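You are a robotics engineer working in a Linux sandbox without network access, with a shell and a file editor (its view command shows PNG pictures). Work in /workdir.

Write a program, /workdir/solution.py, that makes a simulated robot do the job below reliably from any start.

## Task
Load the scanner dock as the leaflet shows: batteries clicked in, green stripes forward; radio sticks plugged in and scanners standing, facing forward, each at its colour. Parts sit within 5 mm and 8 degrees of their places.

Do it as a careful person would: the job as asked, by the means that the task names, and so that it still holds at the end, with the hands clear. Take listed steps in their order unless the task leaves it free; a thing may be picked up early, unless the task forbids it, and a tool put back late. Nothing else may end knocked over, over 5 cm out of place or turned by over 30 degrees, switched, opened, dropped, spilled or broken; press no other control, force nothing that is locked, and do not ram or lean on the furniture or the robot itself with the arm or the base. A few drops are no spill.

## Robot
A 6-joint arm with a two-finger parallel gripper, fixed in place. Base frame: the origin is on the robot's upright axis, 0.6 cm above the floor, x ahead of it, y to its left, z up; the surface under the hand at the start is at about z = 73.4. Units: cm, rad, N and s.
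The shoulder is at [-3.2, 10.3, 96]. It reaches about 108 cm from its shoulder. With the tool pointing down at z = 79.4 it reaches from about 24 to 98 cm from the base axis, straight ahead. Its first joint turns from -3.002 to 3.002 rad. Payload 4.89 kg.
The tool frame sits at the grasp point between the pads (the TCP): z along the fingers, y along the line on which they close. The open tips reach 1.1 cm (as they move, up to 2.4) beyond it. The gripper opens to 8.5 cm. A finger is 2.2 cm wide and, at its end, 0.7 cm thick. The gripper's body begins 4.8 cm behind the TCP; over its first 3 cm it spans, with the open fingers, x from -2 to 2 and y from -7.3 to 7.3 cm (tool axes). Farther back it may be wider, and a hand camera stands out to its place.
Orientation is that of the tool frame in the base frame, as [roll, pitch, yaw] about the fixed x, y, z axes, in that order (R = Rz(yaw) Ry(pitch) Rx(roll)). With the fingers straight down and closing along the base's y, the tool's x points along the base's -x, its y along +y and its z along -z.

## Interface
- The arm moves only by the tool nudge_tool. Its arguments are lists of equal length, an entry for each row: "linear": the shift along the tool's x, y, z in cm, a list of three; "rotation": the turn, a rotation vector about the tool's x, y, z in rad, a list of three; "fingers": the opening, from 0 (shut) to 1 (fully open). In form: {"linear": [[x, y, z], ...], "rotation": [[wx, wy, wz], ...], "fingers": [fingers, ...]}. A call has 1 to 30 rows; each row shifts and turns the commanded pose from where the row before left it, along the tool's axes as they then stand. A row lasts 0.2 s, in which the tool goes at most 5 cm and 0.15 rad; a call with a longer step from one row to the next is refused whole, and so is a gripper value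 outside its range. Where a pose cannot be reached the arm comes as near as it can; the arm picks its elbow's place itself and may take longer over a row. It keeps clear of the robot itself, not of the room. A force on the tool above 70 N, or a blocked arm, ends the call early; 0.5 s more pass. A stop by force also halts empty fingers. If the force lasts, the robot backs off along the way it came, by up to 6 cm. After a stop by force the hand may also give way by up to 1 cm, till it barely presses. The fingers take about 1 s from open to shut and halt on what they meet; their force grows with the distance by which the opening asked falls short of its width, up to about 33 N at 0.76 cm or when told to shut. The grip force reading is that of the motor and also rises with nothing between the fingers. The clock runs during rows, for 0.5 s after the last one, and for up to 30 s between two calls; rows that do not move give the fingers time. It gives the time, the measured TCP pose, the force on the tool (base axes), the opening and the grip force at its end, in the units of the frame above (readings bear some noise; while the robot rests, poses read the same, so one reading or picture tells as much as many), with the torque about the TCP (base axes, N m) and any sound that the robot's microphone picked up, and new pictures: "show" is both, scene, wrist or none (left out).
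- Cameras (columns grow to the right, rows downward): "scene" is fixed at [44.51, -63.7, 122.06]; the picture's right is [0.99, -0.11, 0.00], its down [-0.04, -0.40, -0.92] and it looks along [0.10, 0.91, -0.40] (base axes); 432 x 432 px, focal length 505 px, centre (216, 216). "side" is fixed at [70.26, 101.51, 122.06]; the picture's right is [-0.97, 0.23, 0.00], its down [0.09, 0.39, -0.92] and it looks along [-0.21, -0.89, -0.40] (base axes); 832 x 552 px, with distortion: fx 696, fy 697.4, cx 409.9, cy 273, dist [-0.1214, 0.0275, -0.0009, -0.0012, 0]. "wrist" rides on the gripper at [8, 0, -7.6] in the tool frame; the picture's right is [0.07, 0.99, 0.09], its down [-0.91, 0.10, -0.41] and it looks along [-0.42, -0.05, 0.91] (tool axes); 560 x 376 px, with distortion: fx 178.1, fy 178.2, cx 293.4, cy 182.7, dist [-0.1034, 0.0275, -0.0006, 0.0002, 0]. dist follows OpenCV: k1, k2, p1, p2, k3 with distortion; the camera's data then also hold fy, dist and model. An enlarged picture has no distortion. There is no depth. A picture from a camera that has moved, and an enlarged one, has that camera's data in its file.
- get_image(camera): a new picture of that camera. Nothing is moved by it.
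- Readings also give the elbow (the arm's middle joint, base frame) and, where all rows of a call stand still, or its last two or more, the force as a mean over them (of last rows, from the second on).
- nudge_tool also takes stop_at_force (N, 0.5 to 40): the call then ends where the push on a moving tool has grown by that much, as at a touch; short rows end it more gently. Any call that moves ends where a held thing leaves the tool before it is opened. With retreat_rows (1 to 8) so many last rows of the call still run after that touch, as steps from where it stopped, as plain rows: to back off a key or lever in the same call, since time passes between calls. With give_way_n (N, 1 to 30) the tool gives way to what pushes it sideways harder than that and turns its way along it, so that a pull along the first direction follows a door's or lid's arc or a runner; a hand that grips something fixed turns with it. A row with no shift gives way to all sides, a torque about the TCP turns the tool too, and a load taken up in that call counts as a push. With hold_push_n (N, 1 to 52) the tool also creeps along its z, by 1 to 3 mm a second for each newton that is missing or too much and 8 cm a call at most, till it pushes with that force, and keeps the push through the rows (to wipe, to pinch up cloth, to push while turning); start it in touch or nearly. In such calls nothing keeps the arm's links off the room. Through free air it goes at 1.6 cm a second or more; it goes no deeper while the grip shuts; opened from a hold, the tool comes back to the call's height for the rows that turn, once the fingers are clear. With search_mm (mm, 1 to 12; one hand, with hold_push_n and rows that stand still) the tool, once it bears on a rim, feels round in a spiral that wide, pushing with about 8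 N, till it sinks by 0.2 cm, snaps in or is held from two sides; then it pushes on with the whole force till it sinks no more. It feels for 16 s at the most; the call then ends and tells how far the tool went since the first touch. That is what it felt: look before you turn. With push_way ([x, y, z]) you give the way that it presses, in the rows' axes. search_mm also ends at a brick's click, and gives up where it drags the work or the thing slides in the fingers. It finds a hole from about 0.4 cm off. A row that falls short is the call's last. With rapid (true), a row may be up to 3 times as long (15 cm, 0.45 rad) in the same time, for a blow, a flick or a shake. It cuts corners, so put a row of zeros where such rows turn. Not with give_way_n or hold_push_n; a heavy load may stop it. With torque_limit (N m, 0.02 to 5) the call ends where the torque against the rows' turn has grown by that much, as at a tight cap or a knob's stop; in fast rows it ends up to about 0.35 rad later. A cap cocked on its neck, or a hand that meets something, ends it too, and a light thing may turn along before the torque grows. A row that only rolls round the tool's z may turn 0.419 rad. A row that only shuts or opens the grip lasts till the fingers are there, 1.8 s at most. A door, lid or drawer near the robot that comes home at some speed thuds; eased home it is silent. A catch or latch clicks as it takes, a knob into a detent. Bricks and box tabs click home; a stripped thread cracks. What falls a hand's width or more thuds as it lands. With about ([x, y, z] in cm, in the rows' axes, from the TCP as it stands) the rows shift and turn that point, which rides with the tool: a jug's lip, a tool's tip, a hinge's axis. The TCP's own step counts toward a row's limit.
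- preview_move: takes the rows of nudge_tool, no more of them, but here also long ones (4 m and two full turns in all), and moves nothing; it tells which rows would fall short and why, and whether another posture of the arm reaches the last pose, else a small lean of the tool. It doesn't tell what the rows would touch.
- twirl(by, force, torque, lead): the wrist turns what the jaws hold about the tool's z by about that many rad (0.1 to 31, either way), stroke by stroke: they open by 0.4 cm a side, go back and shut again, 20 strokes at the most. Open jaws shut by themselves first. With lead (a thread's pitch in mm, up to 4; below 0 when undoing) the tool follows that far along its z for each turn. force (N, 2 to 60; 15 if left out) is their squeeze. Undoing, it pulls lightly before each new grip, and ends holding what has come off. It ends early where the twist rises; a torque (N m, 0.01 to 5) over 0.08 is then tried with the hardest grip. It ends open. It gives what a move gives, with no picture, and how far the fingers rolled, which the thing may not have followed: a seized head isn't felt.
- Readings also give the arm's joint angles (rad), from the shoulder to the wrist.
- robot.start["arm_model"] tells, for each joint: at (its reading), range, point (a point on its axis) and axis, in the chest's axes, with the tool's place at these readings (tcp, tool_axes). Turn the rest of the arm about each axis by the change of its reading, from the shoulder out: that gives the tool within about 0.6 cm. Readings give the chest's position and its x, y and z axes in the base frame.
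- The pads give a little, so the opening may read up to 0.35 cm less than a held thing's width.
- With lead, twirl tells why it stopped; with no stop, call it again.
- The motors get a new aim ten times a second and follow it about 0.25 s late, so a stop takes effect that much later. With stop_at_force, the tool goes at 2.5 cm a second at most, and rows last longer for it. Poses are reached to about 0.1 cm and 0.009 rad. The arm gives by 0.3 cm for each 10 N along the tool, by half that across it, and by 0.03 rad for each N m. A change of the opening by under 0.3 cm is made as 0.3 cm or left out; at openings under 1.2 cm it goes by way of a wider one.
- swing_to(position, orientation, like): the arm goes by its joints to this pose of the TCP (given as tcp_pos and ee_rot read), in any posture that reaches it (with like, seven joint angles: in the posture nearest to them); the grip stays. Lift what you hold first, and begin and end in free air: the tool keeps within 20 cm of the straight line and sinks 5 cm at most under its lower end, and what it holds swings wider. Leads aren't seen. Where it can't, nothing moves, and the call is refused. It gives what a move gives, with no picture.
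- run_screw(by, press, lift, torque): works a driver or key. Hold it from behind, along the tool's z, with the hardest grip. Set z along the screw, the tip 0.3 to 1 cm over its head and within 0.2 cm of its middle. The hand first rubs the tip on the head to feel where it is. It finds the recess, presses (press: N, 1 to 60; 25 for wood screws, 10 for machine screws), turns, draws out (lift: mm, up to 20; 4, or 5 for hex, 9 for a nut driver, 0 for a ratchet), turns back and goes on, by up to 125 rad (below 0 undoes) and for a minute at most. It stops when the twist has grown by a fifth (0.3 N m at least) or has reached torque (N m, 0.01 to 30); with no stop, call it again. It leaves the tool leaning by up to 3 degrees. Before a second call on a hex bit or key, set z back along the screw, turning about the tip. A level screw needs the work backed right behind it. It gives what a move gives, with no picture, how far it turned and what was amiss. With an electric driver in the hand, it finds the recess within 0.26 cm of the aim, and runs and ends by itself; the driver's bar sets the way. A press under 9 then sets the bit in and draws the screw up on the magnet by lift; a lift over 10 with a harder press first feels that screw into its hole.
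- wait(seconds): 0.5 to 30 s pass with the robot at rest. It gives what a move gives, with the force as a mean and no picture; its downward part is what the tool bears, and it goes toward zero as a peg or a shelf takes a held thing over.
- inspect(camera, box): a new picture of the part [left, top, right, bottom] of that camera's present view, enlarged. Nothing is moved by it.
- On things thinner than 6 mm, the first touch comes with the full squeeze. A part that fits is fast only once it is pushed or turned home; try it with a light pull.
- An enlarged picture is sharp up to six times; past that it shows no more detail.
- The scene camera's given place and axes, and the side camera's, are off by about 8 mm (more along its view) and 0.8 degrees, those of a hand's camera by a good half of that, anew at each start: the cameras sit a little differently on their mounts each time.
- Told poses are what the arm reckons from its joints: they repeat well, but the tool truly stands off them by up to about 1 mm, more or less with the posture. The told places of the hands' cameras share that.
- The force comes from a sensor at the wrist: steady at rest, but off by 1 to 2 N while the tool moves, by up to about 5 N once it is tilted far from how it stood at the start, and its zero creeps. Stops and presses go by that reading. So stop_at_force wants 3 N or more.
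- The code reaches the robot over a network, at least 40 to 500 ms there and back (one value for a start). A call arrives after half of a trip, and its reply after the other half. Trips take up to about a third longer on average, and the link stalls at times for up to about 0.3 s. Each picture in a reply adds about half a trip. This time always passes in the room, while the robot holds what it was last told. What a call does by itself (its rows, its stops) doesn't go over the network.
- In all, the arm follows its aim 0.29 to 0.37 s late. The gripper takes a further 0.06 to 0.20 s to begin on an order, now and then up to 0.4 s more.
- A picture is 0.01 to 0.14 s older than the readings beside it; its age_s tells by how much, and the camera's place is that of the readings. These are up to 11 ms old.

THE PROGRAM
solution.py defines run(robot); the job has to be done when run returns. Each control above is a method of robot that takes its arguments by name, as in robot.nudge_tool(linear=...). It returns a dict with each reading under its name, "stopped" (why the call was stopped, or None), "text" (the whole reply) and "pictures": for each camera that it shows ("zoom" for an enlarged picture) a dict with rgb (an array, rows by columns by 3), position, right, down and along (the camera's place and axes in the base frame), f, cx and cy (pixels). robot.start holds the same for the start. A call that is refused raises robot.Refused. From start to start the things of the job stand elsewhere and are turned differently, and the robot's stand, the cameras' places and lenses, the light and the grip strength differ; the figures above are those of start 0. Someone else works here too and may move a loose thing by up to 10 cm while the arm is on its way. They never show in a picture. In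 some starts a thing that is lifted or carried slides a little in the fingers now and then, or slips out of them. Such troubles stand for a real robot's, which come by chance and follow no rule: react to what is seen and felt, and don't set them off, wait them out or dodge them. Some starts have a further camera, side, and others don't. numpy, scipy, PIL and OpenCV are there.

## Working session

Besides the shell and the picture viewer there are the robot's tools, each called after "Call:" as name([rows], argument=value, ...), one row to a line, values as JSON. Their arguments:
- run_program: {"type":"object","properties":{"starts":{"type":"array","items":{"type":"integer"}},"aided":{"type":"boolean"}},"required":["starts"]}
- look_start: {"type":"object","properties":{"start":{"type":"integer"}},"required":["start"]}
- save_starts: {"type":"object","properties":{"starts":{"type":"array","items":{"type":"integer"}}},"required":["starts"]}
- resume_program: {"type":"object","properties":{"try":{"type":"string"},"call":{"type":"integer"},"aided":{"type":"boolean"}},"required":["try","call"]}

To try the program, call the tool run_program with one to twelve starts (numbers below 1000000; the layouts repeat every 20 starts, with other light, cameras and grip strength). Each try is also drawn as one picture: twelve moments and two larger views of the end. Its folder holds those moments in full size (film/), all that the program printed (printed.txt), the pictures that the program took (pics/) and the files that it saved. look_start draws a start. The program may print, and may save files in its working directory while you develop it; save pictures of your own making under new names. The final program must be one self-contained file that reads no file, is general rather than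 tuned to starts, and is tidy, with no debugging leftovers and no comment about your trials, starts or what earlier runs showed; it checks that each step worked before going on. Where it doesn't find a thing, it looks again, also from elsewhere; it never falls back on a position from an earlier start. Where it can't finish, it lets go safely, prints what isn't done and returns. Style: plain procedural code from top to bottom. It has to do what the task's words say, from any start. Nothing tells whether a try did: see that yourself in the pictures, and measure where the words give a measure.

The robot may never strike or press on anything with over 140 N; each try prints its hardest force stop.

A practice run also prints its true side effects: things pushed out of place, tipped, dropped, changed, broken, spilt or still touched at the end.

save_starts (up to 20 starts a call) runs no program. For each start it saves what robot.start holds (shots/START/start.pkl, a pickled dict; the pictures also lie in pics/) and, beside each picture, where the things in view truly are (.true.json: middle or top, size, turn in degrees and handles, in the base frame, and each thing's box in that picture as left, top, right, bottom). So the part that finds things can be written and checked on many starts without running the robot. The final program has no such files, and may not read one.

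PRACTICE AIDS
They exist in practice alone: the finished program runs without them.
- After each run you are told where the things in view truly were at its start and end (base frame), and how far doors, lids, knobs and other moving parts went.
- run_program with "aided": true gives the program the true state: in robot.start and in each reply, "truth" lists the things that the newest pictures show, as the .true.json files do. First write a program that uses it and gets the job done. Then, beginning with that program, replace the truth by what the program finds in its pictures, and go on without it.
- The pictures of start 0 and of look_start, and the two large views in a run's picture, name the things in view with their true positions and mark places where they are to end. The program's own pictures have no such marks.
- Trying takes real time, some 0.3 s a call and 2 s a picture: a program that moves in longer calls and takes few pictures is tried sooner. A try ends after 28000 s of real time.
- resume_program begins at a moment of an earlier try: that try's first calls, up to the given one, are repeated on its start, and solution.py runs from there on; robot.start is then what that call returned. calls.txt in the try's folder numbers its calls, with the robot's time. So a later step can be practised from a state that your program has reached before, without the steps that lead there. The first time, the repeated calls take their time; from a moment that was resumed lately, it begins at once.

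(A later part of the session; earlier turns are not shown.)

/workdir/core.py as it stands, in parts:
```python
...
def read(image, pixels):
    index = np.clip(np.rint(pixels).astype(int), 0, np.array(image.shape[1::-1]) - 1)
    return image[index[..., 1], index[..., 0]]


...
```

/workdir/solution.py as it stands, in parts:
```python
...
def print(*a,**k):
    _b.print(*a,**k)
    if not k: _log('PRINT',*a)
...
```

```bash
cd /workdir && sed -n 480,930p core.py
```

```text
def hidden(points, eye, pose, boxes, up_to=1.0):
    """Which of the points have one of the boxes in their line of sight, up to that share of the way to the eye."""
    back = inv(pose)
    points = apply(back, points)[:, None, None]
    shares = (boxes - points) / (apply(back, eye) - points + 1e-9)
    enter, leave = shares.min(axis=2).max(axis=2), shares.max(axis=2).min(axis=2)
    return (np.minimum(leave, up_to) > np.maximum(enter, 0)).any(axis=1)


def outline(thing, eye, soft_edges):
    """Points on the edges of a thing that face the eye: place, direction, outward way and colour within."""
    rot, eye = thing["pose"][:3, :3], apply(inv(thing["pose"]), eye)
    edges = np.vstack([s["edges"] for s in thing["solids"]] + thing["marks"])
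    flat = np.arange(len(edges)) >= sum(len(s["edges"]) for s in thing["solids"])
    point, along, a, b, radius = edges[:, :3], edges[:, 3:6], edges[:, 6:9], edges[:, 9:12], edges[:, 12]
    over_a, over_b = ((eye - point) * a).sum(axis=1), ((eye - point) * b).sum(axis=1)
    sees_a, sees_b = over_a > radius, over_b > radius
    graze = np.arccos(np.minimum(radius / np.hypot(over_a, over_b), 1))
    angle = np.where(sees_a & sees_b, np.pi / 4, np.arctan2(over_b, over_a) + np.where(sees_a, graze, -graze))
    angle = np.where(flat, np.pi / 2, angle)[:, None]
    outward = np.cos(angle) * a + np.sin(angle) * b
    shown = np.where(soft_edges | (radius == 0), sees_a | sees_b, sees_a ^ sees_b)
    shown = np.where(flat, over_a > 0.2 * norm(eye - point, axis=1), shown)
    point = apply(thing["pose"], point + radius[:, None] * outward)
    return np.column_stack([point, along @ rot.T, outward @ rot.T, edges[:, 13]])[shown]


def visible_edges(job, view, group, soft_edges=False):
    """The outline of a group of things, less what is hidden: points, their normals in the picture, colours."""
    eye = (view["camera"] @ job["mount_error"])[:3, 3]
    edges = np.vstack([outline(thing, eye, soft_edges) for thing in group])
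    edges = edges[in_picture(view, project(job, view, edges[:, :3]))]
    edges = edges[~hidden(edges[:, :3], eye, view["tool"], hand_boxes(view["width"] + 0.1), up_to=0.8)]
    if job["held"] and job["held"]["name"] != group[0]["name"]:
        edges = edges[~hidden(edges[:, :3], eye, job["held"]["pose"], job["held"]["boxes"])]
    for thing in {**job["things"], **{thing["name"]: thing for thing in group}}.values():
        edges = edges[~hidden(edges[:, :3], eye, thing["pose"], thing["opaque"])]
    pixels = project(job, view, edges[:, :3])
    normals = unit(project(job, view, edges[:, :3] + 0.01 * edges[:, 3:6]) - pixels)[:, ::-1] * (1, -1)
    outward = project(job, view, edges[:, :3] + 0.01 * edges[:, 6:9]) - pixels
    normals[(normals * outward).sum(axis=1) < 0] *= -1
    return edges[:, :3], normals, edges[:, 9].astype(int)


def edge_gaps(job, view, thing, reach):
    """Points of a thing's outline, their normals, and how many pixels off the pictured edge lies (or nan)."""
    points, normals, colours = visible_edges(job, view, [thing])
    if not len(points):
        return points, normals, np.zeros(0)
    reach = max(3, round(reach * view["f"] / norm(points.mean(axis=0) - view["camera"][:3, 3])))
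    steps = np.arange(-reach - 3, reach + 3.1, 0.5)
    comb = project(job, view, points)[:, None] + steps[:, None] * normals[:, None]
    sideways = normals[:, None, ::-1] * (1, -1)
    profile = np.mean([cv2.remap(view["image"], (comb + k * sideways).astype(np.float32), None, cv2.INTER_LINEAR,
                                 borderMode=cv2.BORDER_REPLICATE) for k in (-3, -1.5, 0, 1.5, 3)], axis=0)
    slope = norm(profile[:, 7:-3] - profile[:, 3:-7], axis=2)
    before, here, after = slope[:, :-2], slope[:, 1:-1], slope[:, 2:]
    fit = read_colour(view, comb, colours[:, None])
    inner, outer, steps = fit[:, :-12], fit[:, 12:], steps[6:-6]
    peak = (here >= before) & (here > after) & (here > max(1.5 * view["grain"], 0.02)) & (inner > 0.4)
    merit = peak * np.sqrt(here) * inner * (1 - 0.6 * outer) * np.exp(-(steps / reach) ** 2)
    best = np.arange(len(points)), merit.argmax(axis=1)
    bend = np.minimum(before[best] - 2 * here[best] + after[best], -1e-6)
    gaps = steps[best[1]] + 0.25 * (before[best] - after[best]) / bend
    return points, normals, np.where(merit[best] > 0, gaps, np.nan)


def support(job, thing, views, doubt=4):
    """The share of a thing's outline that the views bear out; the doubt counts against a thing barely in sight."""
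    gaps = np.concatenate([edge_gaps(job, view, thing, 0)[2] for view in views])
    return (np.abs(gaps) < 1.6).sum() / (len(gaps) + doubt)


def edge_equations(job, view, thing, reach):
    """How each gap shrinks as the thing moves (own axes) and as the camera moves, and the gaps."""
    points, normals, gaps = edge_gaps(job, view, thing, reach)
    found = ~np.isnan(gaps)
    points, normals, gaps = points[found], normals[found], gaps[found]
    camera = view["camera"] @ job["mount_error"]
    seen = apply(inv(camera), points)
    scale = view["f"] / seen[:, 2:]
    pull = np.column_stack([normals, -(normals * seen[:, :2]).sum(axis=1) / seen[:, 2]]) * scale
    own_pull = pull @ camera[:3, :3].T @ thing["pose"][:3, :3]
    lever = (points - middle(thing)) @ thing["pose"][:3, :3]
    return np.column_stack([own_pull, np.cross(lever, own_pull), -pull, -np.cross(seen, pull), gaps, scale])


def refine(job, thing, views, spread, reach=0.4, mount_spread=(1e-6,) * 6):
    """Fit a thing's pose to the views. The spread says how far it may shift and turn along its own axes."""
    stiffness = 1 / np.square([*spread, *mount_spread])
    pivot, moved = thing["solids"][0]["centre"], np.zeros(12)
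    for reach in np.geomspace(reach, 0.06, 7):
        table = np.vstack([edge_equations(job, view, thing, reach) for view in views])
        slopes, gaps, tolerance = table[:, :12], table[:, 12], np.maximum(0.3 * reach * table[:, 13], 0.7)
        step = np.zeros(12)
        for _ in range(8):
            weighted = slopes.T / (1 + ((gaps - slopes @ step) / tolerance) ** 2) / tolerance ** 2
            step = np.linalg.solve(weighted @ slopes + np.diag(stiffness), weighted @ gaps - stiffness * moved)
        moved += step
        set_pose(job, thing, thing["pose"] @ shift(step[:3]) @ turn_about(pivot, step[3:6]))
        job["mount_error"] = job["mount_error"] @ shift(step[6:9]) @ turn(step[9:])
    return support(job, thing, views)


def rough_scores(job, group, views, offsets, slack, doubt=8):
    """How well the views match the group when it is shifted by each offset, give or take the slack."""
    total, count = np.zeros(len(offsets)), doubt
    for view in views:
        points, normals, colours = visible_edges(job, view, group, soft_edges=True)
        margin = normals * max(1.5, slack * view["f"] / norm(middle(group[0]) - view["camera"][:3, 3]))
        pixels = project(job, view, points + offsets[:, None])
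        inner, outer = read(view["image"], pixels - margin), read(view["image"], pixels + margin)
        contrast = ramp(norm(inner - outer, axis=2) / (norm(inner, axis=2) + 0.1), 0.03, 0.25)
        total += (contrast * read_colour(view, pixels - margin, colours)).sum(axis=1)
        count += len(points)
    return total / count


def unmarked(thing):
    """The thing without the marks whose side is not known beforehand."""
    return dict(thing, marks=[]) if thing["kind"] == "battery" else dict(thing)


def placed(group, change):
    return [dict(thing, pose=change @ thing["pose"]) for thing in group]


def detect(job, group, views, spots, step):
    """Slide and spin a group of things over the spots; give the best matches as (score, change of pose)."""
    probes = [(apply(thing["pose"], s["centre"]), s["colour"], s["half"].min())
              for thing in group for s in thing["solids"][:None if thing is group[0] else 1]
              if s["colour"] < GREEN]
    probes.sort(key=lambda probe: -probe[1])
    pivot, centre = probes[0][0], spots.mean(axis=0)
    masks = [(point, view, colour_mask(view, colour, size, centre, beyond_edge=colour == DARK and point is not pivot))
             for point, colour, size in probes for view in views]
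    spots = spots * (1, 1, 0) + pivot[2] * Z
    corners = np.vstack([apply(thing["pose"], box_points(thing["boxes"])) for thing in group])
    turns = int(np.clip(4 * norm((corners - pivot)[:, :2], axis=1).max() / step, 16, 200))
    matches = []
    for yaw in np.linspace(0, 2 * np.pi, turns, endpoint=False):
        spin, left = turn(yaw * Z) @ shift(-pivot), spots
        for point, view, mask in masks:
            left = left[read(mask, project(job, view, left + apply(spin, point))) > 0]
        tiles = np.round((left - centre)[:, :2] / 8) @ (1, 1000)
        for tile in np.unique(tiles):
            near = left[tiles == tile]
            seed = near.mean(axis=0)
            scores = rough_scores(job, placed(group, shift(seed) @ spin), views, near - seed, 0.7 * step, DOUBT)
            matches.append((scores.max(), shift(near[scores.argmax()]) @ spin))
    return sorted(matches, key=lambda match: -match[0])


def colour_mask(view, colour, size, place, beyond_edge):
    """Where a solid of that colour and size may be in the view. Parts may cover what is dark, and a rim a colour."""
    radius = size * view["f"] / norm(place - view["camera"][:3, 3])
    mask = (view["colours"][[DARK, YELLOW, BLUE] if colour == DARK else [colour]].max(axis=0) > 0.5).astype(np.uint8)
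    grow, shrink = (np.ones((2 * int(share * radius) + 1,) * 2) for share in (1.5, 1.5 if colour == DARK else 0.9))
    return np.pad(cv2.erode(cv2.dilate(mask, grow), shrink)[1:-1, 1:-1], 1, constant_values=beyond_edge)


# ---------------------------------------------------------------- finding the dock, tray and holder

FLAT_ON_TABLE = (1, 1, 0.002, 0.0002, 0.0002, 0.1)
NEAR_THE_TABLE = (1, 1, 0.05, 0.0002, 0.0002, 0.1)
AT_ANY_HEIGHT = (1, 1, 2, 0.0002, 0.0002, 0.1)
FREE = (0.3, 0.3, 0.3, 0.1, 0.1, 0.1)
MOUNT_SPREAD = (0.6, 0.6, 0.6, 0.01, 0.01, 0.01)


def stocked(job, kind):
    """The ways in which a fixture may be filled, each as a group of things."""
    if kind in job["things"]:
        fixture = job["things"][kind]
        return [[fixture, *contents(job, fixture)], [fixture]]
    fixture, groups = new_thing(kind, kind, pose=shift(job["table"] * Z)), []
    for colours in ((YELLOW, BLUE), (BLUE, YELLOW))[:1 if kind == "dock" else 2]:
        group = [fixture]
        for part_kind, (home, pockets) in POCKETS.items():
            for number, pocket in enumerate(pockets if home == kind else []):
                colour = DARK if part_kind == "battery" else colours[number]
                name = f"{COLOUR_NAMES[colour]} {part_kind}" if colour != DARK else f"battery {number + 1}"
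                group.append(new_thing(name, part_kind, colour, fixture["pose"] @ shift((*pocket, POCKET_FLOOR)), kind))
        groups.append(group)
    return groups


def match_fixture(job, kind, view, centre, radius):
    """The fixture and its contents as they stand in the view, or None. A known one cannot have gone far."""
    known = job["things"].get(kind)
    spots = area_round(middle(known), 28 if kind == "dock" else 18, 0.5) if known else area_round(centre, radius, 0.5)
    matches = [(score, change, group) for group in stocked(job, kind)
               for score, change in detect(job, list(map(unmarked, group)), [view], spots, 0.5)
               if not known or norm(rotation_of(change)) < 1.5]
    score, change, group = max(matches, key=lambda match: match[0], default=(0, None, None))
    if score < 0.35:
        return None
    group = placed(group, change)
    things = [thing for thing in job["things"].values() if thing["stands_in"] != kind] + group
    trial_job = dict(job, things={thing["name"]: thing for thing in things})
    share = refine(trial_job, group[0], [view], FLAT_ON_TABLE if job["calibrated"] else AT_ANY_HEIGHT, 1.0)
    return group if share > 0.5 else None


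def remeasure(job, fixture, views):
    """Fit a fixture at its noted pose or a little off. Tell whether it is still there, as far as the views can show."""
    if sum(len(visible_edges(job, view, [fixture])[0]) for view in views) < 50:
        return True
    trial_job = dict(job, things={thing["name"]: thing for thing in others(job, fixture)})
    trial = dict(fixture, name="trial")
    share = refine(trial_job, trial, views, NEAR_THE_TABLE)
    if share < 0.8:
        spins = np.outer(np.linspace(-0.15, 0.15, 7), Z)
        near = nearby_matches(trial_job, trial, views, 0 * Z, spins, area_round(0 * Z, 2, 0.25), 0.2)
        nudged_share, nudged = best_fit(trial_job, near[:2], views, NEAR_THE_TABLE, 0.4)
        if nudged_share > share + 0.1:
            share, trial = nudged_share - 0.1, nudged
    if share > 0.55:
        set_pose(job, fixture, trial["pose"])
    return share > 0.55


def find_fixture(job, kind, view, centre):
    """If a fixture shows in a wide view, make sure of it from above, and note it with its contents."""
    group = match_fixture(job, kind, view, centre, 40)
    if group:
        centre = np.mean([middle(thing) for thing in group], axis=0)
        pose = vantage(job, centre, [], 26, pitches=(-0.3, -0.6))
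        view = look_from(job, pose, centre, FIXTURE_SIZES[kind][0] / 2 + 6)
        group = match_fixture(job, kind, view, centre, 20)
    if group and kind in job["things"]:
        set_pose(job, job["things"][kind], group[0]["pose"])
    elif group:
        job["things"].update((thing["name"], thing) for thing in group)
    return bool(group)


def survey(job, kinds):
    """Look over the table from high up, from one place after another. Tell whether these fixtures were found."""
    base, missing = job["arm"]["base"] * (1, 1, 0), list(kinds)
    known = job["things"].get(kinds[0], job["things"].get("dock"))
    first = heading((known["pose"] if known else job["tool"])[:3, 3] - base)
    for radius, swing in product((74, 62), (0, -0.4, 0.4, -0.8, 0.8, -1.2, 1.2, -1.6, 1.6)):
        bearing = np.clip(first, -1.1, 1.1) + swing
        if abs(bearing) < 1.25:
            centre = base + apply(turn(bearing * Z), (radius, 0, job["table"]))
            pose = vantage(job, centre, [bearing + np.pi], 38, pitches=[(54 - radius) / 60])
            view = look_from(job, pose, centre, 25)
            missing = [kind for kind in missing if not find_fixture(job, kind, view, centre)]
            if not missing:
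                return True
    return False


def disagreement(mount_error, sightings):
    """How far apart the sightings of the same points lie if the camera is off by that shift and turn."""
    error = shift(mount_error[:3]) @ turn(mount_error[3:])
    places = np.array([apply(camera @ error, points) for camera, points in sightings])
    return np.append(places - places.mean(axis=0), 0.05 * mount_error / MOUNT_SPREAD)


def align_roughly(job, dock, views):
    """Find the dock in each view by itself, and set the camera's error and the dock so that these agree."""
    sightings = []
    for view in views:
        near = nearby_matches(job, dock, [view], 0 * Z, np.outer((-0.04, 0, 0.04), Z), area_round(0 * Z, 4, 0.25), 0.3)
        _, trial = best_fit(job, near, [view], AT_ANY_HEIGHT, 0.8)
        sightings.append((view["camera"], apply(inv(view["camera"]) @ trial["pose"], DOCK_FRONT)))
    error = least_squares(disagreement, np.zeros(6), args=[sightings], loss="soft_l1", f_scale=0.3).x
    job["mount_error"] = shift(error[:3]) @ turn(error[3:])
    front = np.median([apply(camera @ job["mount_error"], points[0]) for camera, points in sightings], axis=0)
    dock["pose"] = shift(front - apply(dock["pose"], DOCK_FRONT[0])) @ dock["pose"]


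def calibrate(job):
    """View the dock from several sides to learn the table's height, the light and how the camera truly sits."""
    dock = job["things"]["dock"]
    centre = apply(dock["pose"], (0, 0, 4))
    yaw = heading(job["arm"]["base"] - centre)
    views = [look_from(job, vantage(job, centre, [yaw + swing], height, pitches=[pitch]), centre, 11)
             for swing, height, pitch in ((0, 28, 0), (1.5, 15, 0), (0, 15, -0.5), (0, 12, 0), (-1.7, 15, 0))]
    align_roughly(job, dock, views)
    for reach in (0.8, 0.3):
        refine(job, dock, views, AT_ANY_HEIGHT, reach, MOUNT_SPREAD)
    if min(support(job, dock, [view]) for view in views) > 0.5:
        plate = np.vstack([read(view["image"], project(job, view, apply(dock["pose"], DOCK_FRONT))) for view in views])
        job["white"] = job["white"] * np.median(plate.max(axis=1)) / PLATE_BRIGHTNESS
        job["table"], job["calibrated"] = dock["pose"][2, 3], True
    else:
        job["mount_error"] = np.eye(4)


def backwards(job):
    """The level direction across the row of fixtures, away from the robot."""
    dock, tray, holder = (job["things"][kind]["pose"][:3, 3] for kind in FIXTURE_SIZES)
    across = unit(np.cross(holder - tray, Z))
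    return across * np.sign(across @ (dock - job["arm"]["base"]))


def find_everything(job):
    for _ in range(3):
        if not survey(job, ["dock"]):
            raise LookupError("could not find the dock")
        calibrate(job)
        if job["calibrated"]:
            break
        job["things"].clear()
    else:
        raise RuntimeError("the views of the dock do not agree")
    if not survey(job, ["tray", "holder"]):
        raise LookupError("could not find the holders with the parts")
    job["leaflet"] = (job["things"]["dock"]["pose"][:3, 3] + 10 * backwards(job), unit(backwards(job) - 0.5 * Z))
    record_table(job)


# ---------------------------------------------------------------- finding a part

def nearby_matches(job, part, views, pivot, rotations, offsets, slack):
    """For each rotation about the pivot, the part at the offset that matches the views best; best first."""
    matches = []
    for rotation in rotations:
        swing = turn_about(apply(part["pose"], pivot), rotation)
        scores = rough_scores(job, placed([part], swing), views, offsets, slack)
        scores -= 0.02 * norm(offsets, axis=1) + 0.2 * norm(rotation)
        matches.append((scores.max(), *placed([part], shift(offsets[scores.argmax()]) @ swing)))
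    return [thing for _, thing in sorted(matches, key=lambda match: -match[0])]


def best_fit(job, trials, views, spread, reach):
    """Refine each trial pose of a part; give the best one's support and that trial."""
    fits = [(refine(job, trial, views, spread, reach), trial) for trial in trials]
    return max(fits, key=lambda fit: fit[0], default=(0, None))


def fit_level(job, part, views):
    """Fit the part as resting squarely on the face that it is nearest to resting on."""
    axis = np.abs(part["pose"][2, :3]).argmax()
    up = part["pose"][:3, axis] * np.sign(part["pose"][2, axis])
    trials = placed([part], turn_about(middle(part), swing_between(up, Z)))
    return best_fit(job, trials, views, (0.3, 0.3, 0.3, *(0.015 + 0.1 * np.eye(3)[axis])), 0.4)


def leaning_matches(job, part, views):
    """The best matches of a part that leans and sticks out of its hole, or that lies askew if it is in none."""
    ticks, leans = np.linspace(-1.2, 1.2, 9), np.linspace(-0.36, 0.36, 7)
    if part["stands_in"]:
        pivot, rotations, offsets = 0 * Z, grid(leans, leans, [0]), grid(ticks, ticks, np.arange(-0.6, 2.8, 0.3))
    else:
        pivot, rotations, offsets = part["solids"][0]["centre"], grid(*[1.4 * leans] * 3), grid(ticks, ticks, ticks)
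    return nearby_matches(job, part, views, pivot, rotations, offsets, 0.25)[:8]


def fit_part(job, part, views):
    """Fit a part near its noted pose, or leaning there, and settle which way round it is."""
    near = nearby_matches(job, unmarked(part), views, 0 * Z, [0 * Z], area_round(0 * Z, 0.8, 0.2), 0.15)
    share, trial = fit_level(job, near[0], views)
    if share < 0.75:
        leaning_share, leaning = best_fit(job, near + leaning_matches(job, unmarked(part), views), views, FREE, 0.6)
        if leaning_share > share + 0.1:
            share, trial = leaning_share - 0.1, leaning
    if share < 0.5 or support(job, trial, views, DOUBT) < 0.3 or not vacant(job, part, trial["pose"]):
        return False
    flips = {"battery": (0 * Z, Z, X, Y), "stick": (0 * Z, X), "scanner": (0 * Z, Y)}[part["kind"]]
    turned = [dict(part, pose=trial["pose"] @ turn_about(part["solids"][0]["centre"], np.pi * axis)) for axis in flips]
    evidence = stripe_share if part["kind"] == "battery" else support
    part["pose"] = max(turned, key=lambda thing: evidence(job, thing, views) + 0.05 * (thing is turned[0]))["pose"]
    part["front_known"] = part["kind"] != "battery" or stripe_share(job, part, views) > 0.4
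    if part["kind"] == "battery" and part["front_known"]:
        refine(job, part, views, (0.1, 0.1, 0.1, 0.01, 0.01, 0.01), 0.15)
    return True


def stripe_share(job, battery, views):
    """How much of a battery's stripe shows green in the best of the views."""
    shares = []
    for view in views:
        points, normals, colours = visible_edges(job, view, [battery])
        pixels = (project(job, view, points) - 3 * normals)[colours == GREEN]
        shares.append(read_colour(view, pixels, GREEN).sum() / len(battery["marks"][0]))
    return max(shares)


def look_from_two_sides(job, point, aside, height, radius):
    inward = heading(job["arm"]["base"] - point)
    yaws = sorted(heading(aside) + np.array([-np.pi, np.pi]) / 2, key=lambda yaw: -np.cos(yaw - inward))
    return [look_from(job, vantage(job, point + way * aside, yaws, height), point, radius) for way in (-1, 1)]


def crosswise(job, point):
    """The level direction across the line from the robot to the point."""
    return unit(np.cross(Z, point - job["arm"]["base"]))


def examine(job, part):
    """View a part closely from two sides and measure its pose. Tell whether it is there."""
    pose = part["pose"]
    standing = pose[2, 2] > 0.8
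    point = apply(pose, GRIP_POINTS[part["kind"]] if standing else part["boxes"].reshape(-1, 3).mean(axis=0))
    if part["kind"] == "scanner":
        views = look_from_two_sides(job, point, 5 * crosswise(job, point), *((11, 7) if standing else (16, 10)))
    else:
        faces = pose[:3, 1] if abs(pose[2, 1]) < 0.7 else crosswise(job, point)
        views = look_from_two_sides(job, point, 9 * unit(faces * (1, 1, 0)), 9, 5)
    return fit_part(job, part, views)


def without_known_edges(job, part, view):
    """The view with nothing dark on the fingers or along other dark things' edges, lest these pass for the part.

    Green counts as dark here, since from afar a battery's stripe seems to reach its edges.
    """
    keep = np.ones(view["image"].shape[:2], np.float32)
    rims = [mark((*pocket, 2.62), (3.85, 2.25, 0), DARK, Z) for pocket in POCKETS["battery"][1]]
    points, _, edge_colours = visible_edges(job, view, [*others(job, part), dict(job["things"]["tray"], marks=rims)])
    for pixel in project(job, view, points[edge_colours == DARK]):
        cv2.circle(keep, pixel.round().astype(int).tolist(), 4, 0, -1)
    for box in hand_boxes(view["width"])[[0, 1, 2, 4, 5, 6]] + [[-0.3], [0.3]]:
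        corners = project(job, view, apply(view["tool"], box_points(box[None])))
        cv2.fillConvexPoly(keep, cv2.convexHull(corners.astype(np.int32)), 0)
    colours = view["colours"].copy()
    colours[DARK] = keep * np.minimum(colours[DARK] + colours[GREEN], 1)
    return dict(view, colours=colours)


def only_changes(job, view, earlier, centre):
    """The view with no colour left where an earlier view from that place showed the same."""
    corners = [project(job, each, area_round(centre, 15, 30)).astype(np.float32) for each in (earlier, view)]
    before = cv2.warpPerspective(earlier["image"], cv2.getPerspectiveTransform(*corners), view["image"].shape[1::-1],
                                 borderMode=cv2.BORDER_REPLICATE)
    now, before = (np.log(cv2.GaussianBlur(image, (0, 0), 1.0) + 0.05) for image in (view["image"], before))
    before += np.median(now - before, axis=(0, 1))
    beyond = np.maximum(now - cv2.dilate(before, np.ones((3, 3))), cv2.erode(before, np.ones((3, 3))) - now)
    changed = cv2.dilate(cv2.erode(beyond.max(axis=2), np.ones((5, 5))), np.ones((19, 19))) > 0.07
    return dict(view, colours=view["colours"] * changed)


def distinct(trials):
    """The trial poses of a part, less those that fill much the same space as an earlier one."""
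    spaces = []
    for trial in trials:
        corners = apply(trial["pose"], box_points(trial["boxes"]))
        if all(norm(corners[:, None] - space, axis=2).min(axis=1).max() > 1.2 for space in spaces):
            spaces.append(corners)
            yield trial


def match_fallen(job, part, views, centre):
    """The likeliest poses of the part as it lies or leans on the table or on other things, each with its support."""
    step, faces = {"battery": (0.4, 2), "stick": (0.3, 2), "scanner": (0.7, 4)}[part["kind"]]
```

```bash
cd /workdir && sed -n 930,1390p core.py
```

```text
    step, faces = {"battery": (0.4, 2), "stick": (0.3, 2), "scanner": (0.7, 4)}[part["kind"]]
    slopes = [np.radians(slope) for slope in SLOPES if slope >= 0 or part["kind"] != "battery"]
    things, matches = others(job, part), []
    for floor in job["table"] + np.arange(0, 10, 4 * step):
        spots = area_round(np.append(centre[:2], floor), 24, step)
        borne = inside(things, spots, 5 if part["kind"] == "scanner" else 1) | (floor == job["table"])
        spots = spots[borne & ~inside(things, spots + 1.3 * Z, -1)]
        for face, slope in product(range(faces), slopes if len(spots) else []):
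            group = [dict(unmarked(part), pose=resting(part, lying(face, slope), floor * Z))]
            matches += [(score, *placed(group, change)) for score, change in detect(job, group, views, spots, step)]
    trials = (trial for _, trial in sorted(matches, key=lambda match: -match[0]) if vacant(job, part, trial["pose"]))
    fits = []
    for trial in islice(distinct(trials), 25):
        refine(job, trial, views, FREE, 1.5 * step)
        if vacant(job, part, trial["pose"]):
            fits.append(dict(trial, support=support(job, trial, views, DOUBT)))
    return list(distinct(sorted(fits, key=lambda fit: -fit["support"])))[:3]


def vacant(job, part, pose):
    """Whether there is room for the part at that pose."""
    things, points = others(job, part), apply(pose, box_points(part["opaque"], 5))
    buried = points[:, 2].min() < job["table"] - 0.8 or inside(things, [middle(dict(part, pose=pose))], -0.5)[0]
    return not buried and not inside([thing for thing in things if thing["kind"] in POCKETS], points, -0.3).any()


def look_widely(job, centre, height):
    job["opening"] = FULL_OPENING
    return look_from_two_sides(job, centre, 10 * crosswise(job, centre), height, 0.7 * height)


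def record_table(job):
    """Keep wide views round each fixture, against which a part that falls later will stand out."""
    for kind, height in (("holder", 44), ("dock", 33), ("tray", 33)):
        centre = middle(job["things"][kind]) - 4 * backwards(job)
        job["records"].append((centre, height, look_widely(job, centre, height)))


def recognise(job, part, trials):
    """Look closely at each of the trial poses. Tell whether one of them is the part."""
    for trial in trials:
        part["pose"], part["stands_in"] = trial["pose"], None
        if examine(job, part):
            return True
    return False


def search(job, part, places):
    """Look for a part in these places (centre, height, earlier views), clear matches first. Tell whether found."""
    doubtful = []
    for centre, height, earlier in places:
        views = look_widely(job, centre, height)
        for kind in FIXTURE_SIZES:
            remeasure(job, job["things"][kind], views)
        views = [only_changes(job, *pair, centre) for pair in zip(views, earlier)] or views
        trials = match_fallen(job, part, [without_known_edges(job, part, view) for view in views], centre)
        doubtful += [trial for trial in trials if 0.3 < trial["support"] <= 0.5]
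        if recognise(job, part, [trial for trial in trials if trial["support"] > 0.5]):
            return True
    return recognise(job, part, sorted(doubtful, key=lambda trial: -trial["support"])[:8])


def find_part(job, part):
    """Measure a part where it was left; else find its fixture anew; else search round the fixtures, then farther."""
    if not part["lost"]:
        if examine(job, part) or (part["stands_in"] and survey(job, [part["stands_in"]]) and examine(job, part)):
            return
    last = np.append(middle(part)[:2], job["table"] + 1.3)
    outward = unit((last - job["arm"]["base"]) * (1, 1, 0))
    ring = [last + apply(turn(angle * Z), 22 * outward) for angle in np.radians((180, 120, -120, 60, -60, 0))]
    if not (search(job, part, sorted(job["records"], key=lambda record: norm(record[0] - last)))
            or search(job, part, [(centre, 36, []) for centre in ring if 30 < norm(centre[:2]) < 105])):
        part["pose"], part["stands_in"], part["lost"] = shift(last * (1, 1, 0)), None, True
        raise LookupError("could not find the " + part["name"])


# ---------------------------------------------------------------- choosing a grip

def grips(part):
    """Ways to hold a part: cost, the tool's pose in the part's frame, and the width between the pads."""
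    for (cost, point, axis, width), yaw, pitch in product(HOLDS[part["kind"]], (0, np.pi), range(-180, 180, 15)):
        pose = shift(point) @ turn(swing_between(Y, axis)) @ hand_down(yaw, np.radians(pitch))
        for depth, aside in product((1.0, 0.5, 0.1, -0.2, -0.6), (0, -0.8, 0.8)):
            yield cost + 6 * (1 - depth) + 12 * abs(aside), pose @ shift((aside, 0, depth - finger_reach(width))), width


def fits_hand(part, pose, width):
    """Whether the hand at this pose touches the part with nothing but its pads. A handle fits between the knuckles."""
    points = box_points(hand_boxes(width + 1.6), 5)
    knuckles = grid(np.linspace(-2.1, 2.1, 5), np.linspace(-0.48, 0.48, 3) * width, finger_reach(width) - (4.7, 5.5))
    return not (inside([part], apply(pose, points[points[:, 2] < -3]), 0.6).any()
                or inside([dict(part, boxes=part["boxes"][:3])], apply(pose, knuckles), 0).any())


def strain(job, pose):
    """How awkward it is to take or leave a part with the tool at this pose; infinite where it cannot be done."""
    if pose[2, 2] > -0.45 or not (reachable(job, pose) and reachable(job, shift(5 * Z) @ pose)):
        return np.inf
    failures = sum(norm((pose - failed)[:3, 3]) < 4 and norm((pose - failed)[:3, :3]) < 0.5 for failed in job["failed"])
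    return 0.1 * posture(job, pose)[1] ** 2 + overhang(job, pose) + 10 * np.arccos(min(-pose[2, 2], 1)) + 8 * failures


def ways(job, part, targets):
    """For each target that the part can be brought to, easiest first: grip, width, opening and target."""
    options, served = [], set()
    for grip_cost, grip, width in grips(part):
        start = part["pose"] @ grip
        taking = grip_cost + strain(job, start)
        if taking == np.inf or not fits_hand(part, start, width):
            continue
        for opening in (min(width + 2.4, FULL_OPENING), width + 1.2):
            if not collides(job, start, (width, opening), 0.1, part):
                for number, target in enumerate(targets):
                    end = target_pose(job, target) @ grip
                    if end[2, 2] < -0.95 or not target["clicks"]:
                        cost = taking + strain(job, end) + width - opening + 3 * target["depth"]
                        options.append((cost, number, end, grip, width, opening))
    for cost, number, end, grip, width, opening in sorted(options, key=lambda option: option[0]):
        if cost < np.inf and number not in served and not collides(job, end, (width, opening), 0.1, part):
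            served.add(number)
            yield grip, width, opening, targets[number]


def target_pose(job, target):
    return job["things"][target["fixture"]]["pose"] @ target["place"]


def new_target(fixture, place, depth, clicks=False):
    return {"fixture": fixture, "place": place, "depth": depth, "clicks": clicks}


def vacant_targets(job, part, fixture, places, depth, clicks=False):
    targets = [new_target(fixture, place, depth, clicks) for place in places]
    return [target for target in targets if vacant(job, part, target_pose(job, target))]


def either_way_round(places):
    return [place @ turn(angle * Z) for place in places for angle in (0, np.pi)]


def seats(job, part):
    """Where a part belongs in the dock."""
    side = -1 if part["colour"] == YELLOW else 1
    if part["kind"] == "battery":
        return vacant_targets(job, part, "dock", [shift((x, 3.2, 3.2)) for x in (-5.4, 0, 5.4)], 2.6, clicks=True)
    if part["kind"] == "stick":
        port = shift((5.5 * side, -3.6, 2.3)) @ turn(np.pi / 2 * Z)
        return vacant_targets(job, part, "dock", either_way_round([port]), PLUG_LENGTH, clicks=True)
    return vacant_targets(job, part, "dock", [shift((12.4 * side, 2.2, 3.2))], 3.4)


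def flat_places(job, part, spots, attitudes):
    """Targets with room all round for the part to rest in these attitudes on a flat top, facing various ways."""
    targets = []
    for (fixture, spot), attitude, yaw in product(spots, attitudes, np.radians(range(0, 360, 45))):
        target = new_target(fixture, resting(part, turn(yaw * Z) @ attitude, spot), 0)
        points = apply(shift(0.7 * Z) @ target_pose(job, target), box_points(part["boxes"], 5))
        if not inside(others(job, part), points, 0.5).any():
            targets.append(target)
    return targets


def standing_places(job, part):
    """Where a part can stand while the hand takes a new grip."""
    home, pockets = POCKETS[part["kind"]]
    places = either_way_round([shift((*pocket, POCKET_FLOOR)) for pocket in pockets])
    targets = vacant_targets(job, part, home, places, FIXTURE_SIZES[home][2] - POCKET_FLOOR)
    if part["kind"] == "battery":
        targets += flat_places(job, part, [("dock", spot) for spot in DOCK_FRONT], [np.eye(4)])
    if part["kind"] == "scanner":
        cups = either_way_round([shift((x, 2.2, 3.2)) for x in (-12.4, 12.4)])
        targets += vacant_targets(job, part, "dock", cups, 3.4)
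    return targets


def lying_places(job, part):
    """Where a part can be laid down facing another way: on the tray or the dock, a scanner on the table nearby."""
    spots = [("tray", (x, 0, 2.6)) for x in (0, -5, 5)] + [("dock", spot) for spot in DOCK_FRONT]
    if part["kind"] == "scanner":
        near = area_round(apply(part["pose"], (0, -2, 9)) - 8 * backwards(job), 8, 8)
        spots = [("dock", spot * (1, 1, 0)) for spot in apply(inv(job["things"]["dock"]["pose"]), near)]
    return flat_places(job, part, spots, [lying(face) for face in range(4)])


def leads_on(job, part, target, next_targets):
    """Whether the part could be taken on from the target to one of the next."""
    return any(ways(job, dict(part, pose=target_pose(job, target)), next_targets))


def plan(job, part):
    """The next move for a part: into its seat, else stood up for a new grip, else laid down more handily."""
    goals = seats(job, part)
    for way in ways(job, part, goals if part["front_known"] else []):
        return way
    stands = [target for target in standing_places(job, part) if leads_on(job, part, target, goals)]
    for way in ways(job, part, stands):
        return way
    for way in ways(job, part, lying_places(job, part) if stands else []):
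        if leads_on(job, part, way[-1], stands):
            return way
    raise LookupError("found no way to bring the " + part["name"] + " to its seat")


# ---------------------------------------------------------------- taking and placing

def pick(job, part, grip, width, opening):
    """Grip the part and draw it straight up."""
    job["opening"] = opening
    travel(job, part["pose"] @ grip @ shift(-4.5 * Z))
    view = look(job, middle(part), part["solids"][0]["half"].max() + 2)
    if refine(job, part, [view], (0.03, 0.03, 0.02, 0.003, 0.003, 0.01), 0.2) < 0.35:
        raise RuntimeError("it is no longer where it was seen")
    goal = part["pose"] @ grip
    if not feel_towards(job, goal, 10) or norm(job["tool"][:3, 3] - goal[:3, 3]) < 0.4:
        set_fingers(job, 0.0)
    pad_missed_plug = part["kind"] == "stick" and width > 4 and job["width"] < width - PLUG_LENGTH / 2
    if pad_missed_plug:
        grip, width = shift(PLUG_LENGTH / 2 * Z) @ grip, width - PLUG_LENGTH
    if abs(job["width"] - width) > 0.45:
        job["failed"].append(goal)
        raise RuntimeError(f"the fingers did not close on it properly (opening {job['width']} cm)")
    part["in_hand"], part["gripped_width"] = between_pads(grip, inv(job["tool"]) @ part["pose"]), job["width"]
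    job["held"], part["clicked"] = part, False
    move(job, shift(5 * Z) @ job["tool"], pace=1.0)


def between_pads(grip, in_hand):
    """The nearest pose in which the part lies flat and centred between the pads."""
    axis, centre = (in_hand @ grip)[:3, 1], (in_hand @ grip)[:3, 3]
    return shift(-centre[1] * Y) @ turn_about(centre, swing_between(axis, Y)) @ in_hand


def match_slid(job, part, view):
    """The held part after sliding down, judged by its two ends alone: its sides lie in the shade of the pads."""
    body = part["solids"][0]
    pad_to_pad = np.abs(body["edges"][:, 3:6] @ part["in_hand"][1, :3]) > 0.9
    ends = dict(part, marks=[], solids=[dict(body, edges=body["edges"][pad_to_pad])])
    return nearby_matches(job, ends, [view], 0 * Z, [0 * Z], np.outer(np.arange(-2.4, 1.01, 0.05), Z), 0.06)[0]


def match_swung(job, part, view):
    """The held part after sliding down or, where that fits clearly better, after swinging between the pads."""
    across, closing = job["tool"][:3, 0], job["tool"][:3, 1]
    pivot, to_own_axes = part["solids"][0]["centre"], np.kron(np.eye(2), np.abs(part["in_hand"][:3, :3].T))
    slid = nearby_matches(job, part, [view], pivot, [0 * Z], np.outer(np.arange(-3, 1.01, 0.1), Z), 0.08)
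    _, slid = best_fit(job, [dict(part), *slid], [view], to_own_axes @ (0.02, 0.01, 0.3, 0.002, 0.015, 0.002), 0.2)
    offsets = grid(np.arange(-3.6, 3.7, 0.2), [0], np.arange(-4, 1.5, 0.2)) @ np.array([across, closing, Z])
    swung = nearby_matches(job, part, [view], pivot, np.outer(np.arange(-0.56, 0.57, 0.07), closing), offsets, 0.14)
    _, swung = best_fit(job, swung[:8], [view], to_own_axes @ (0.3, 0.01, 0.3, 0.002, 0.05, 0.002), 0.4)
    slid_share, swung_share = (support(job, trial, [view], DOUBT / 2) for trial in (slid, swung))
    return max((0.28, part), (slid_share, slid), (swung_share - 0.08, swung), key=lambda fit: fit[0])[1]


def check_grip(job):
    """Measure how the part now sits in the fingers, and give the view."""
    part, tcp = job["held"], job["tool"][:3, 3]
    by_its_body = norm(middle(part) - tcp) < 5
    view = look(job, middle(part), part["solids"][0]["half"].max() + 2) if by_its_body else look(job, tcp, 10)
    part["pose"] = (match_swung if part["kind"] == "scanner" else match_slid)(job, part, view)["pose"]
    part["in_hand"] = inv(job["tool"]) @ part["pose"]
    return view


def hover(job, target):
    """Bring the held part over the target, and measure both afresh on the way down."""
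    part, fixture = job["held"], job["things"][target["fixture"]]
    for height in (8, 3):
        goal = target_pose(job, target)
        aside = -4 * goal[:3, 1] if part["kind"] == "battery" and target["clicks"] else 0 * Z
        travel(job, within_reach(job, shift((target["depth"] + height) * Z + aside) @ goal @ inv(part["in_hand"])))
        views = [check_grip(job)] if height == 3 else []
        spot = (goal[:3, 3] + middle(fixture)) / 2
        if target["depth"] and not remeasure(job, fixture, [look(job, spot, 9), *views]):
            job["moved"].add(fixture["name"])
            job["failed"].append(goal @ inv(part["in_hand"]))
            raise RuntimeError(f"the {fixture['name']} is no longer where it was seen")


def height_over(job, target):
    return job["held"]["pose"][2, 3] - target_pose(job, target)[2, 3]


def is_home(job, target):
    if target["clicks"]:
        return job["held"]["clicked"]
    return height_over(job, target) < (0.5 if target["depth"] else 1.5)


def press_home(job, target, trial_force):
    """Press the held part down, beyond the trial force only for as long as it yields. Tell whether it went home."""
    for force in (9, 18, 27, 36, 44, 52) if target["clicks"] else (6, 12):
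        before = height_over(job, target)
        if is_home(job, target) or before < -0.5:
            break
        run_rows(job, [job["aim"]] * 4, hold_push_n=force, push_way=(-job["tool"][2, :3]).tolist())
        if force >= trial_force and height_over(job, target) > before - 0.04:
            break
        if not target["clicks"] and height_over(job, target) < before - 0.2:
            feel_towards(job, shift((-0.7 - height_over(job, target)) * Z) @ job["tool"], 8, pace=0.2)
    return is_home(job, target)


def insert(job, target):
    """Lower the held part into the target. Where it catches on the rim, lift it and try beside that."""
    part, depth = job["held"], target["depth"]
    for count, ((along, across, trial_force), side) in enumerate(product(SEARCH_ROUNDS, (0, 1, -1))):
        error = inv(part["pose"]) @ target_pose(job, target)
        far = norm((target_pose(job, target) - part["pose"])[:2, 3]) > 2 or norm(rotation_of(error)) > 0.3
        heights = [height_over(job, target)]
        if far or (count and not side):
            hover(job, target)
            heights = [depth + 2.5, depth + 1]
        sideways = job["tool"][:3, 1]
        beside = side * SEARCH_STEPS[part["kind"]] * (along * np.cross(Z, sideways) + across * sideways)
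        goal = shift(beside) @ target_pose(job, target) @ inv(part["in_hand"])
        for height in heights:
            descend(job, shift(height * Z) @ goal)
        part["clicked"] = False
        feel_towards(job, shift(-0.7 * Z) @ goal, 5, pace=0.2)
        if press_home(job, target, trial_force):
            return
        move(job, shift((max(depth - height_over(job, target), 0) + 0.6) * Z) @ job["tool"], pace=0.5)
        check_grip(job)
    job["failed"].append(goal)
    raise RuntimeError("it would not go in")


def let_go(job, opening):
    """Open the fingers and draw them back."""
    job["held"] = None
    set_fingers(job, opening)
    move(job, within_reach(job, job["tool"] @ shift(-5 * Z)), pace=1.5)


def put_back(job, origin):
    """Return the held part to where it was taken from; failing that, set it down on what is under it."""
    try:
        insert(job, origin)
    except (RuntimeError, job["robot"].Refused):
        if job["held"]:
            feel_towards(job, shift((job["table"] - job["tool"][2, 3]) * Z) @ job["tool"], 5)


def transfer(job, part, grip, width, opening, target):
    """Carry the part to the target. Whatever happens, the hand ends empty and the part's place is noted."""
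    fixture = job["things"][part["stands_in"] or "dock"]
    origin = new_target(fixture["name"], inv(fixture["pose"]) @ part["pose"], 3 if part["stands_in"] else 0)
    part["stands_in"], part["lost"] = None, False
    try:
        pick(job, part, grip, width, opening)
        if part["kind"] == "scanner":
            expected = middle(part)
            check_grip(job)
            if origin["depth"] and norm(middle(part) - expected) > 1.3:
                raise RuntimeError("it slid too far in the fingers")
        insert(job, target)
    except (RuntimeError, job["robot"].Refused):
        if job["held"]:
            put_back(job, origin)
        raise
    finally:
        note_place(job, part, [target, origin])
        let_go(job, opening)


def note_place(job, part, targets):
    """Note where a part that leaves the hand is likely to end: in the target under it, else on the table."""
    for target in targets:
        if norm((target_pose(job, target) - part["pose"])[:2, 3]) < 3:
            part["pose"], part["stands_in"] = target_pose(job, target), target["fixture"] if target["depth"] else None
            return
    part["pose"] = shift((job["table"] - part["pose"][2, 3]) * Z) @ part["pose"]


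def seat_error(job, part):
    """How far a part is from its seat: the distance of its foot or its middle, and the angle."""
    points = np.array([0 * Z, part["boxes"][:, 1, 2].max() / 2 * Z])
    errors = [inv(target_pose(job, target)) @ part["pose"] for target in seats(job, part)]
    errors = [(norm(apply(error, points) - points, axis=1).max(), norm(rotation_of(error))) for error in errors]
    return min(errors, key=sum, default=(np.inf, np.inf))


def is_seated(job, part):
    """Whether the part is seen in its seat. A battery or stick must have clicked, which is surer than any view."""
    distance, angle = seat_error(job, part)
    if part["kind"] == "scanner":
        return distance < 0.45 and angle < np.radians(7)
    return part["clicked"] and part["front_known"] and distance < 0.9 and angle < np.radians(12)


def load(job, part):
    """Bring one part to its seat. Tell whether it was seen to sit there."""
    for attempts_left in reversed(range(12)):
        try:
            while job["moved"]:
                survey(job, [job["moved"].pop()])
            find_part(job, part)
            if is_seated(job, part):
                return True
            if attempts_left:
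                transfer(job, part, *plan(job, part))
        except (RuntimeError, job["robot"].Refused) as trouble:
            print(f"{part['name']}: {trouble}")
            part["lost"] = not part["stands_in"]
        except LookupError as trouble:
            print(trouble)
            break
    return False


def new_job(robot):
    """All that is known of the robot and the things, as it stands before the first look."""
    start = robot.start
    lens, tool = start["pictures"]["wrist"], tool_pose(start)
    return {"robot": robot, "arm": arm_dimensions(start), "tool": tool, "aim": tool, "width": start["width"],
            "opening": FULL_OPENING, "held": None, "lens": lens, "white": white_of(lens["rgb"]),
            "mount": inv(tool) @ camera_pose(lens), "mount_error": np.eye(4), "calibrated": False,
            "table": ROUGH_TABLE_HEIGHT, "things": {}, "leaflet": None, "records": [], "failed": [], "moved": set()}


def load_all(job, kind):
    """Load the parts of a kind, the nearer first, and give those left over. One that fails is tried again last."""
    parts = [thing for thing in job["things"].values() if thing["kind"] == kind]
    parts.sort(key=lambda part: norm(middle(part) - job["arm"]["base"]))
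    failed = [part for part in parts if not load(job, part)]
    return [part["name"] for part in failed if not load(job, part)]


def stand_back(job):
    """Raise the hand well clear, and give a view of the whole dock."""
    centre = apply(job["things"]["dock"]["pose"], (0, 0, 6))
    return look_from(job, vantage(job, centre, [], 26, pitches=(-0.3, -0.6)), centre, 14)


def seems_gone(job, part, view):
    return len(visible_edges(job, view, [part])[0]) > 20 and support(job, part, [view]) < 0.3


def run(robot):
    job = new_job(robot)
    try:
        find_everything(job)
    except (RuntimeError, LookupError, robot.Refused) as trouble:
        print(f"{trouble}. Not done: nothing is loaded.")
        return
    missing = load_all(job, "battery") + load_all(job, "stick") + load_all(job, "scanner")
    loaded = [thing for thing in job["things"].values() if thing["kind"] in POCKETS and thing["name"] not in missing]
    try:
        view = stand_back(job)
        missing += [part["name"] for part in loaded if seems_gone(job, part, view) and not load(job, part)]
        travel(job, view["tool"])
    except (RuntimeError, robot.Refused) as trouble:
        print(f"Last look at the dock: {trouble}")
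    print("Not done: " + ", ".join(missing) if missing else "All parts are seated in the dock.")
```

```bash
cd /workdir && cp core.py solution.py && python - <<'E'
import ast,re
src=open('solution.py').read()
t=ast.parse(src)
defs=[n.name for n in t.body if isinstance(n,ast.FunctionDef)]
consts=[x.id for n in t.body if isinstance(n,ast.Assign) for tg in n.targets for x in ast.walk(tg) if isinstance(x,ast.Name)]
loads=[n.id for n in ast.walk(t) if isinstance(n,ast.Name) and isinstance(n.ctx,ast.Load)]
print('unused',[d for d in defs+consts if d not in loads])
for f in t.body:
    if isinstance(f,ast.FunctionDef):
        st={n.id for n in ast.walk(f) if isinstance(n,ast.Name) and isinstance(n.ctx,ast.Store)}|{a.arg for a in f.args.args}
        ld={n.id for n in ast.walk(f) if isinstance(n,ast.Name) and isinstance(n.ctx,ast.Load)}
        if st-ld-{'_'}: print(f.name,st-ld-{'_'})
print(max(map(len,src.splitlines())), 'open(' in src, 'truth' in src)
E
```

```text
unused ['run']
120 False False
```

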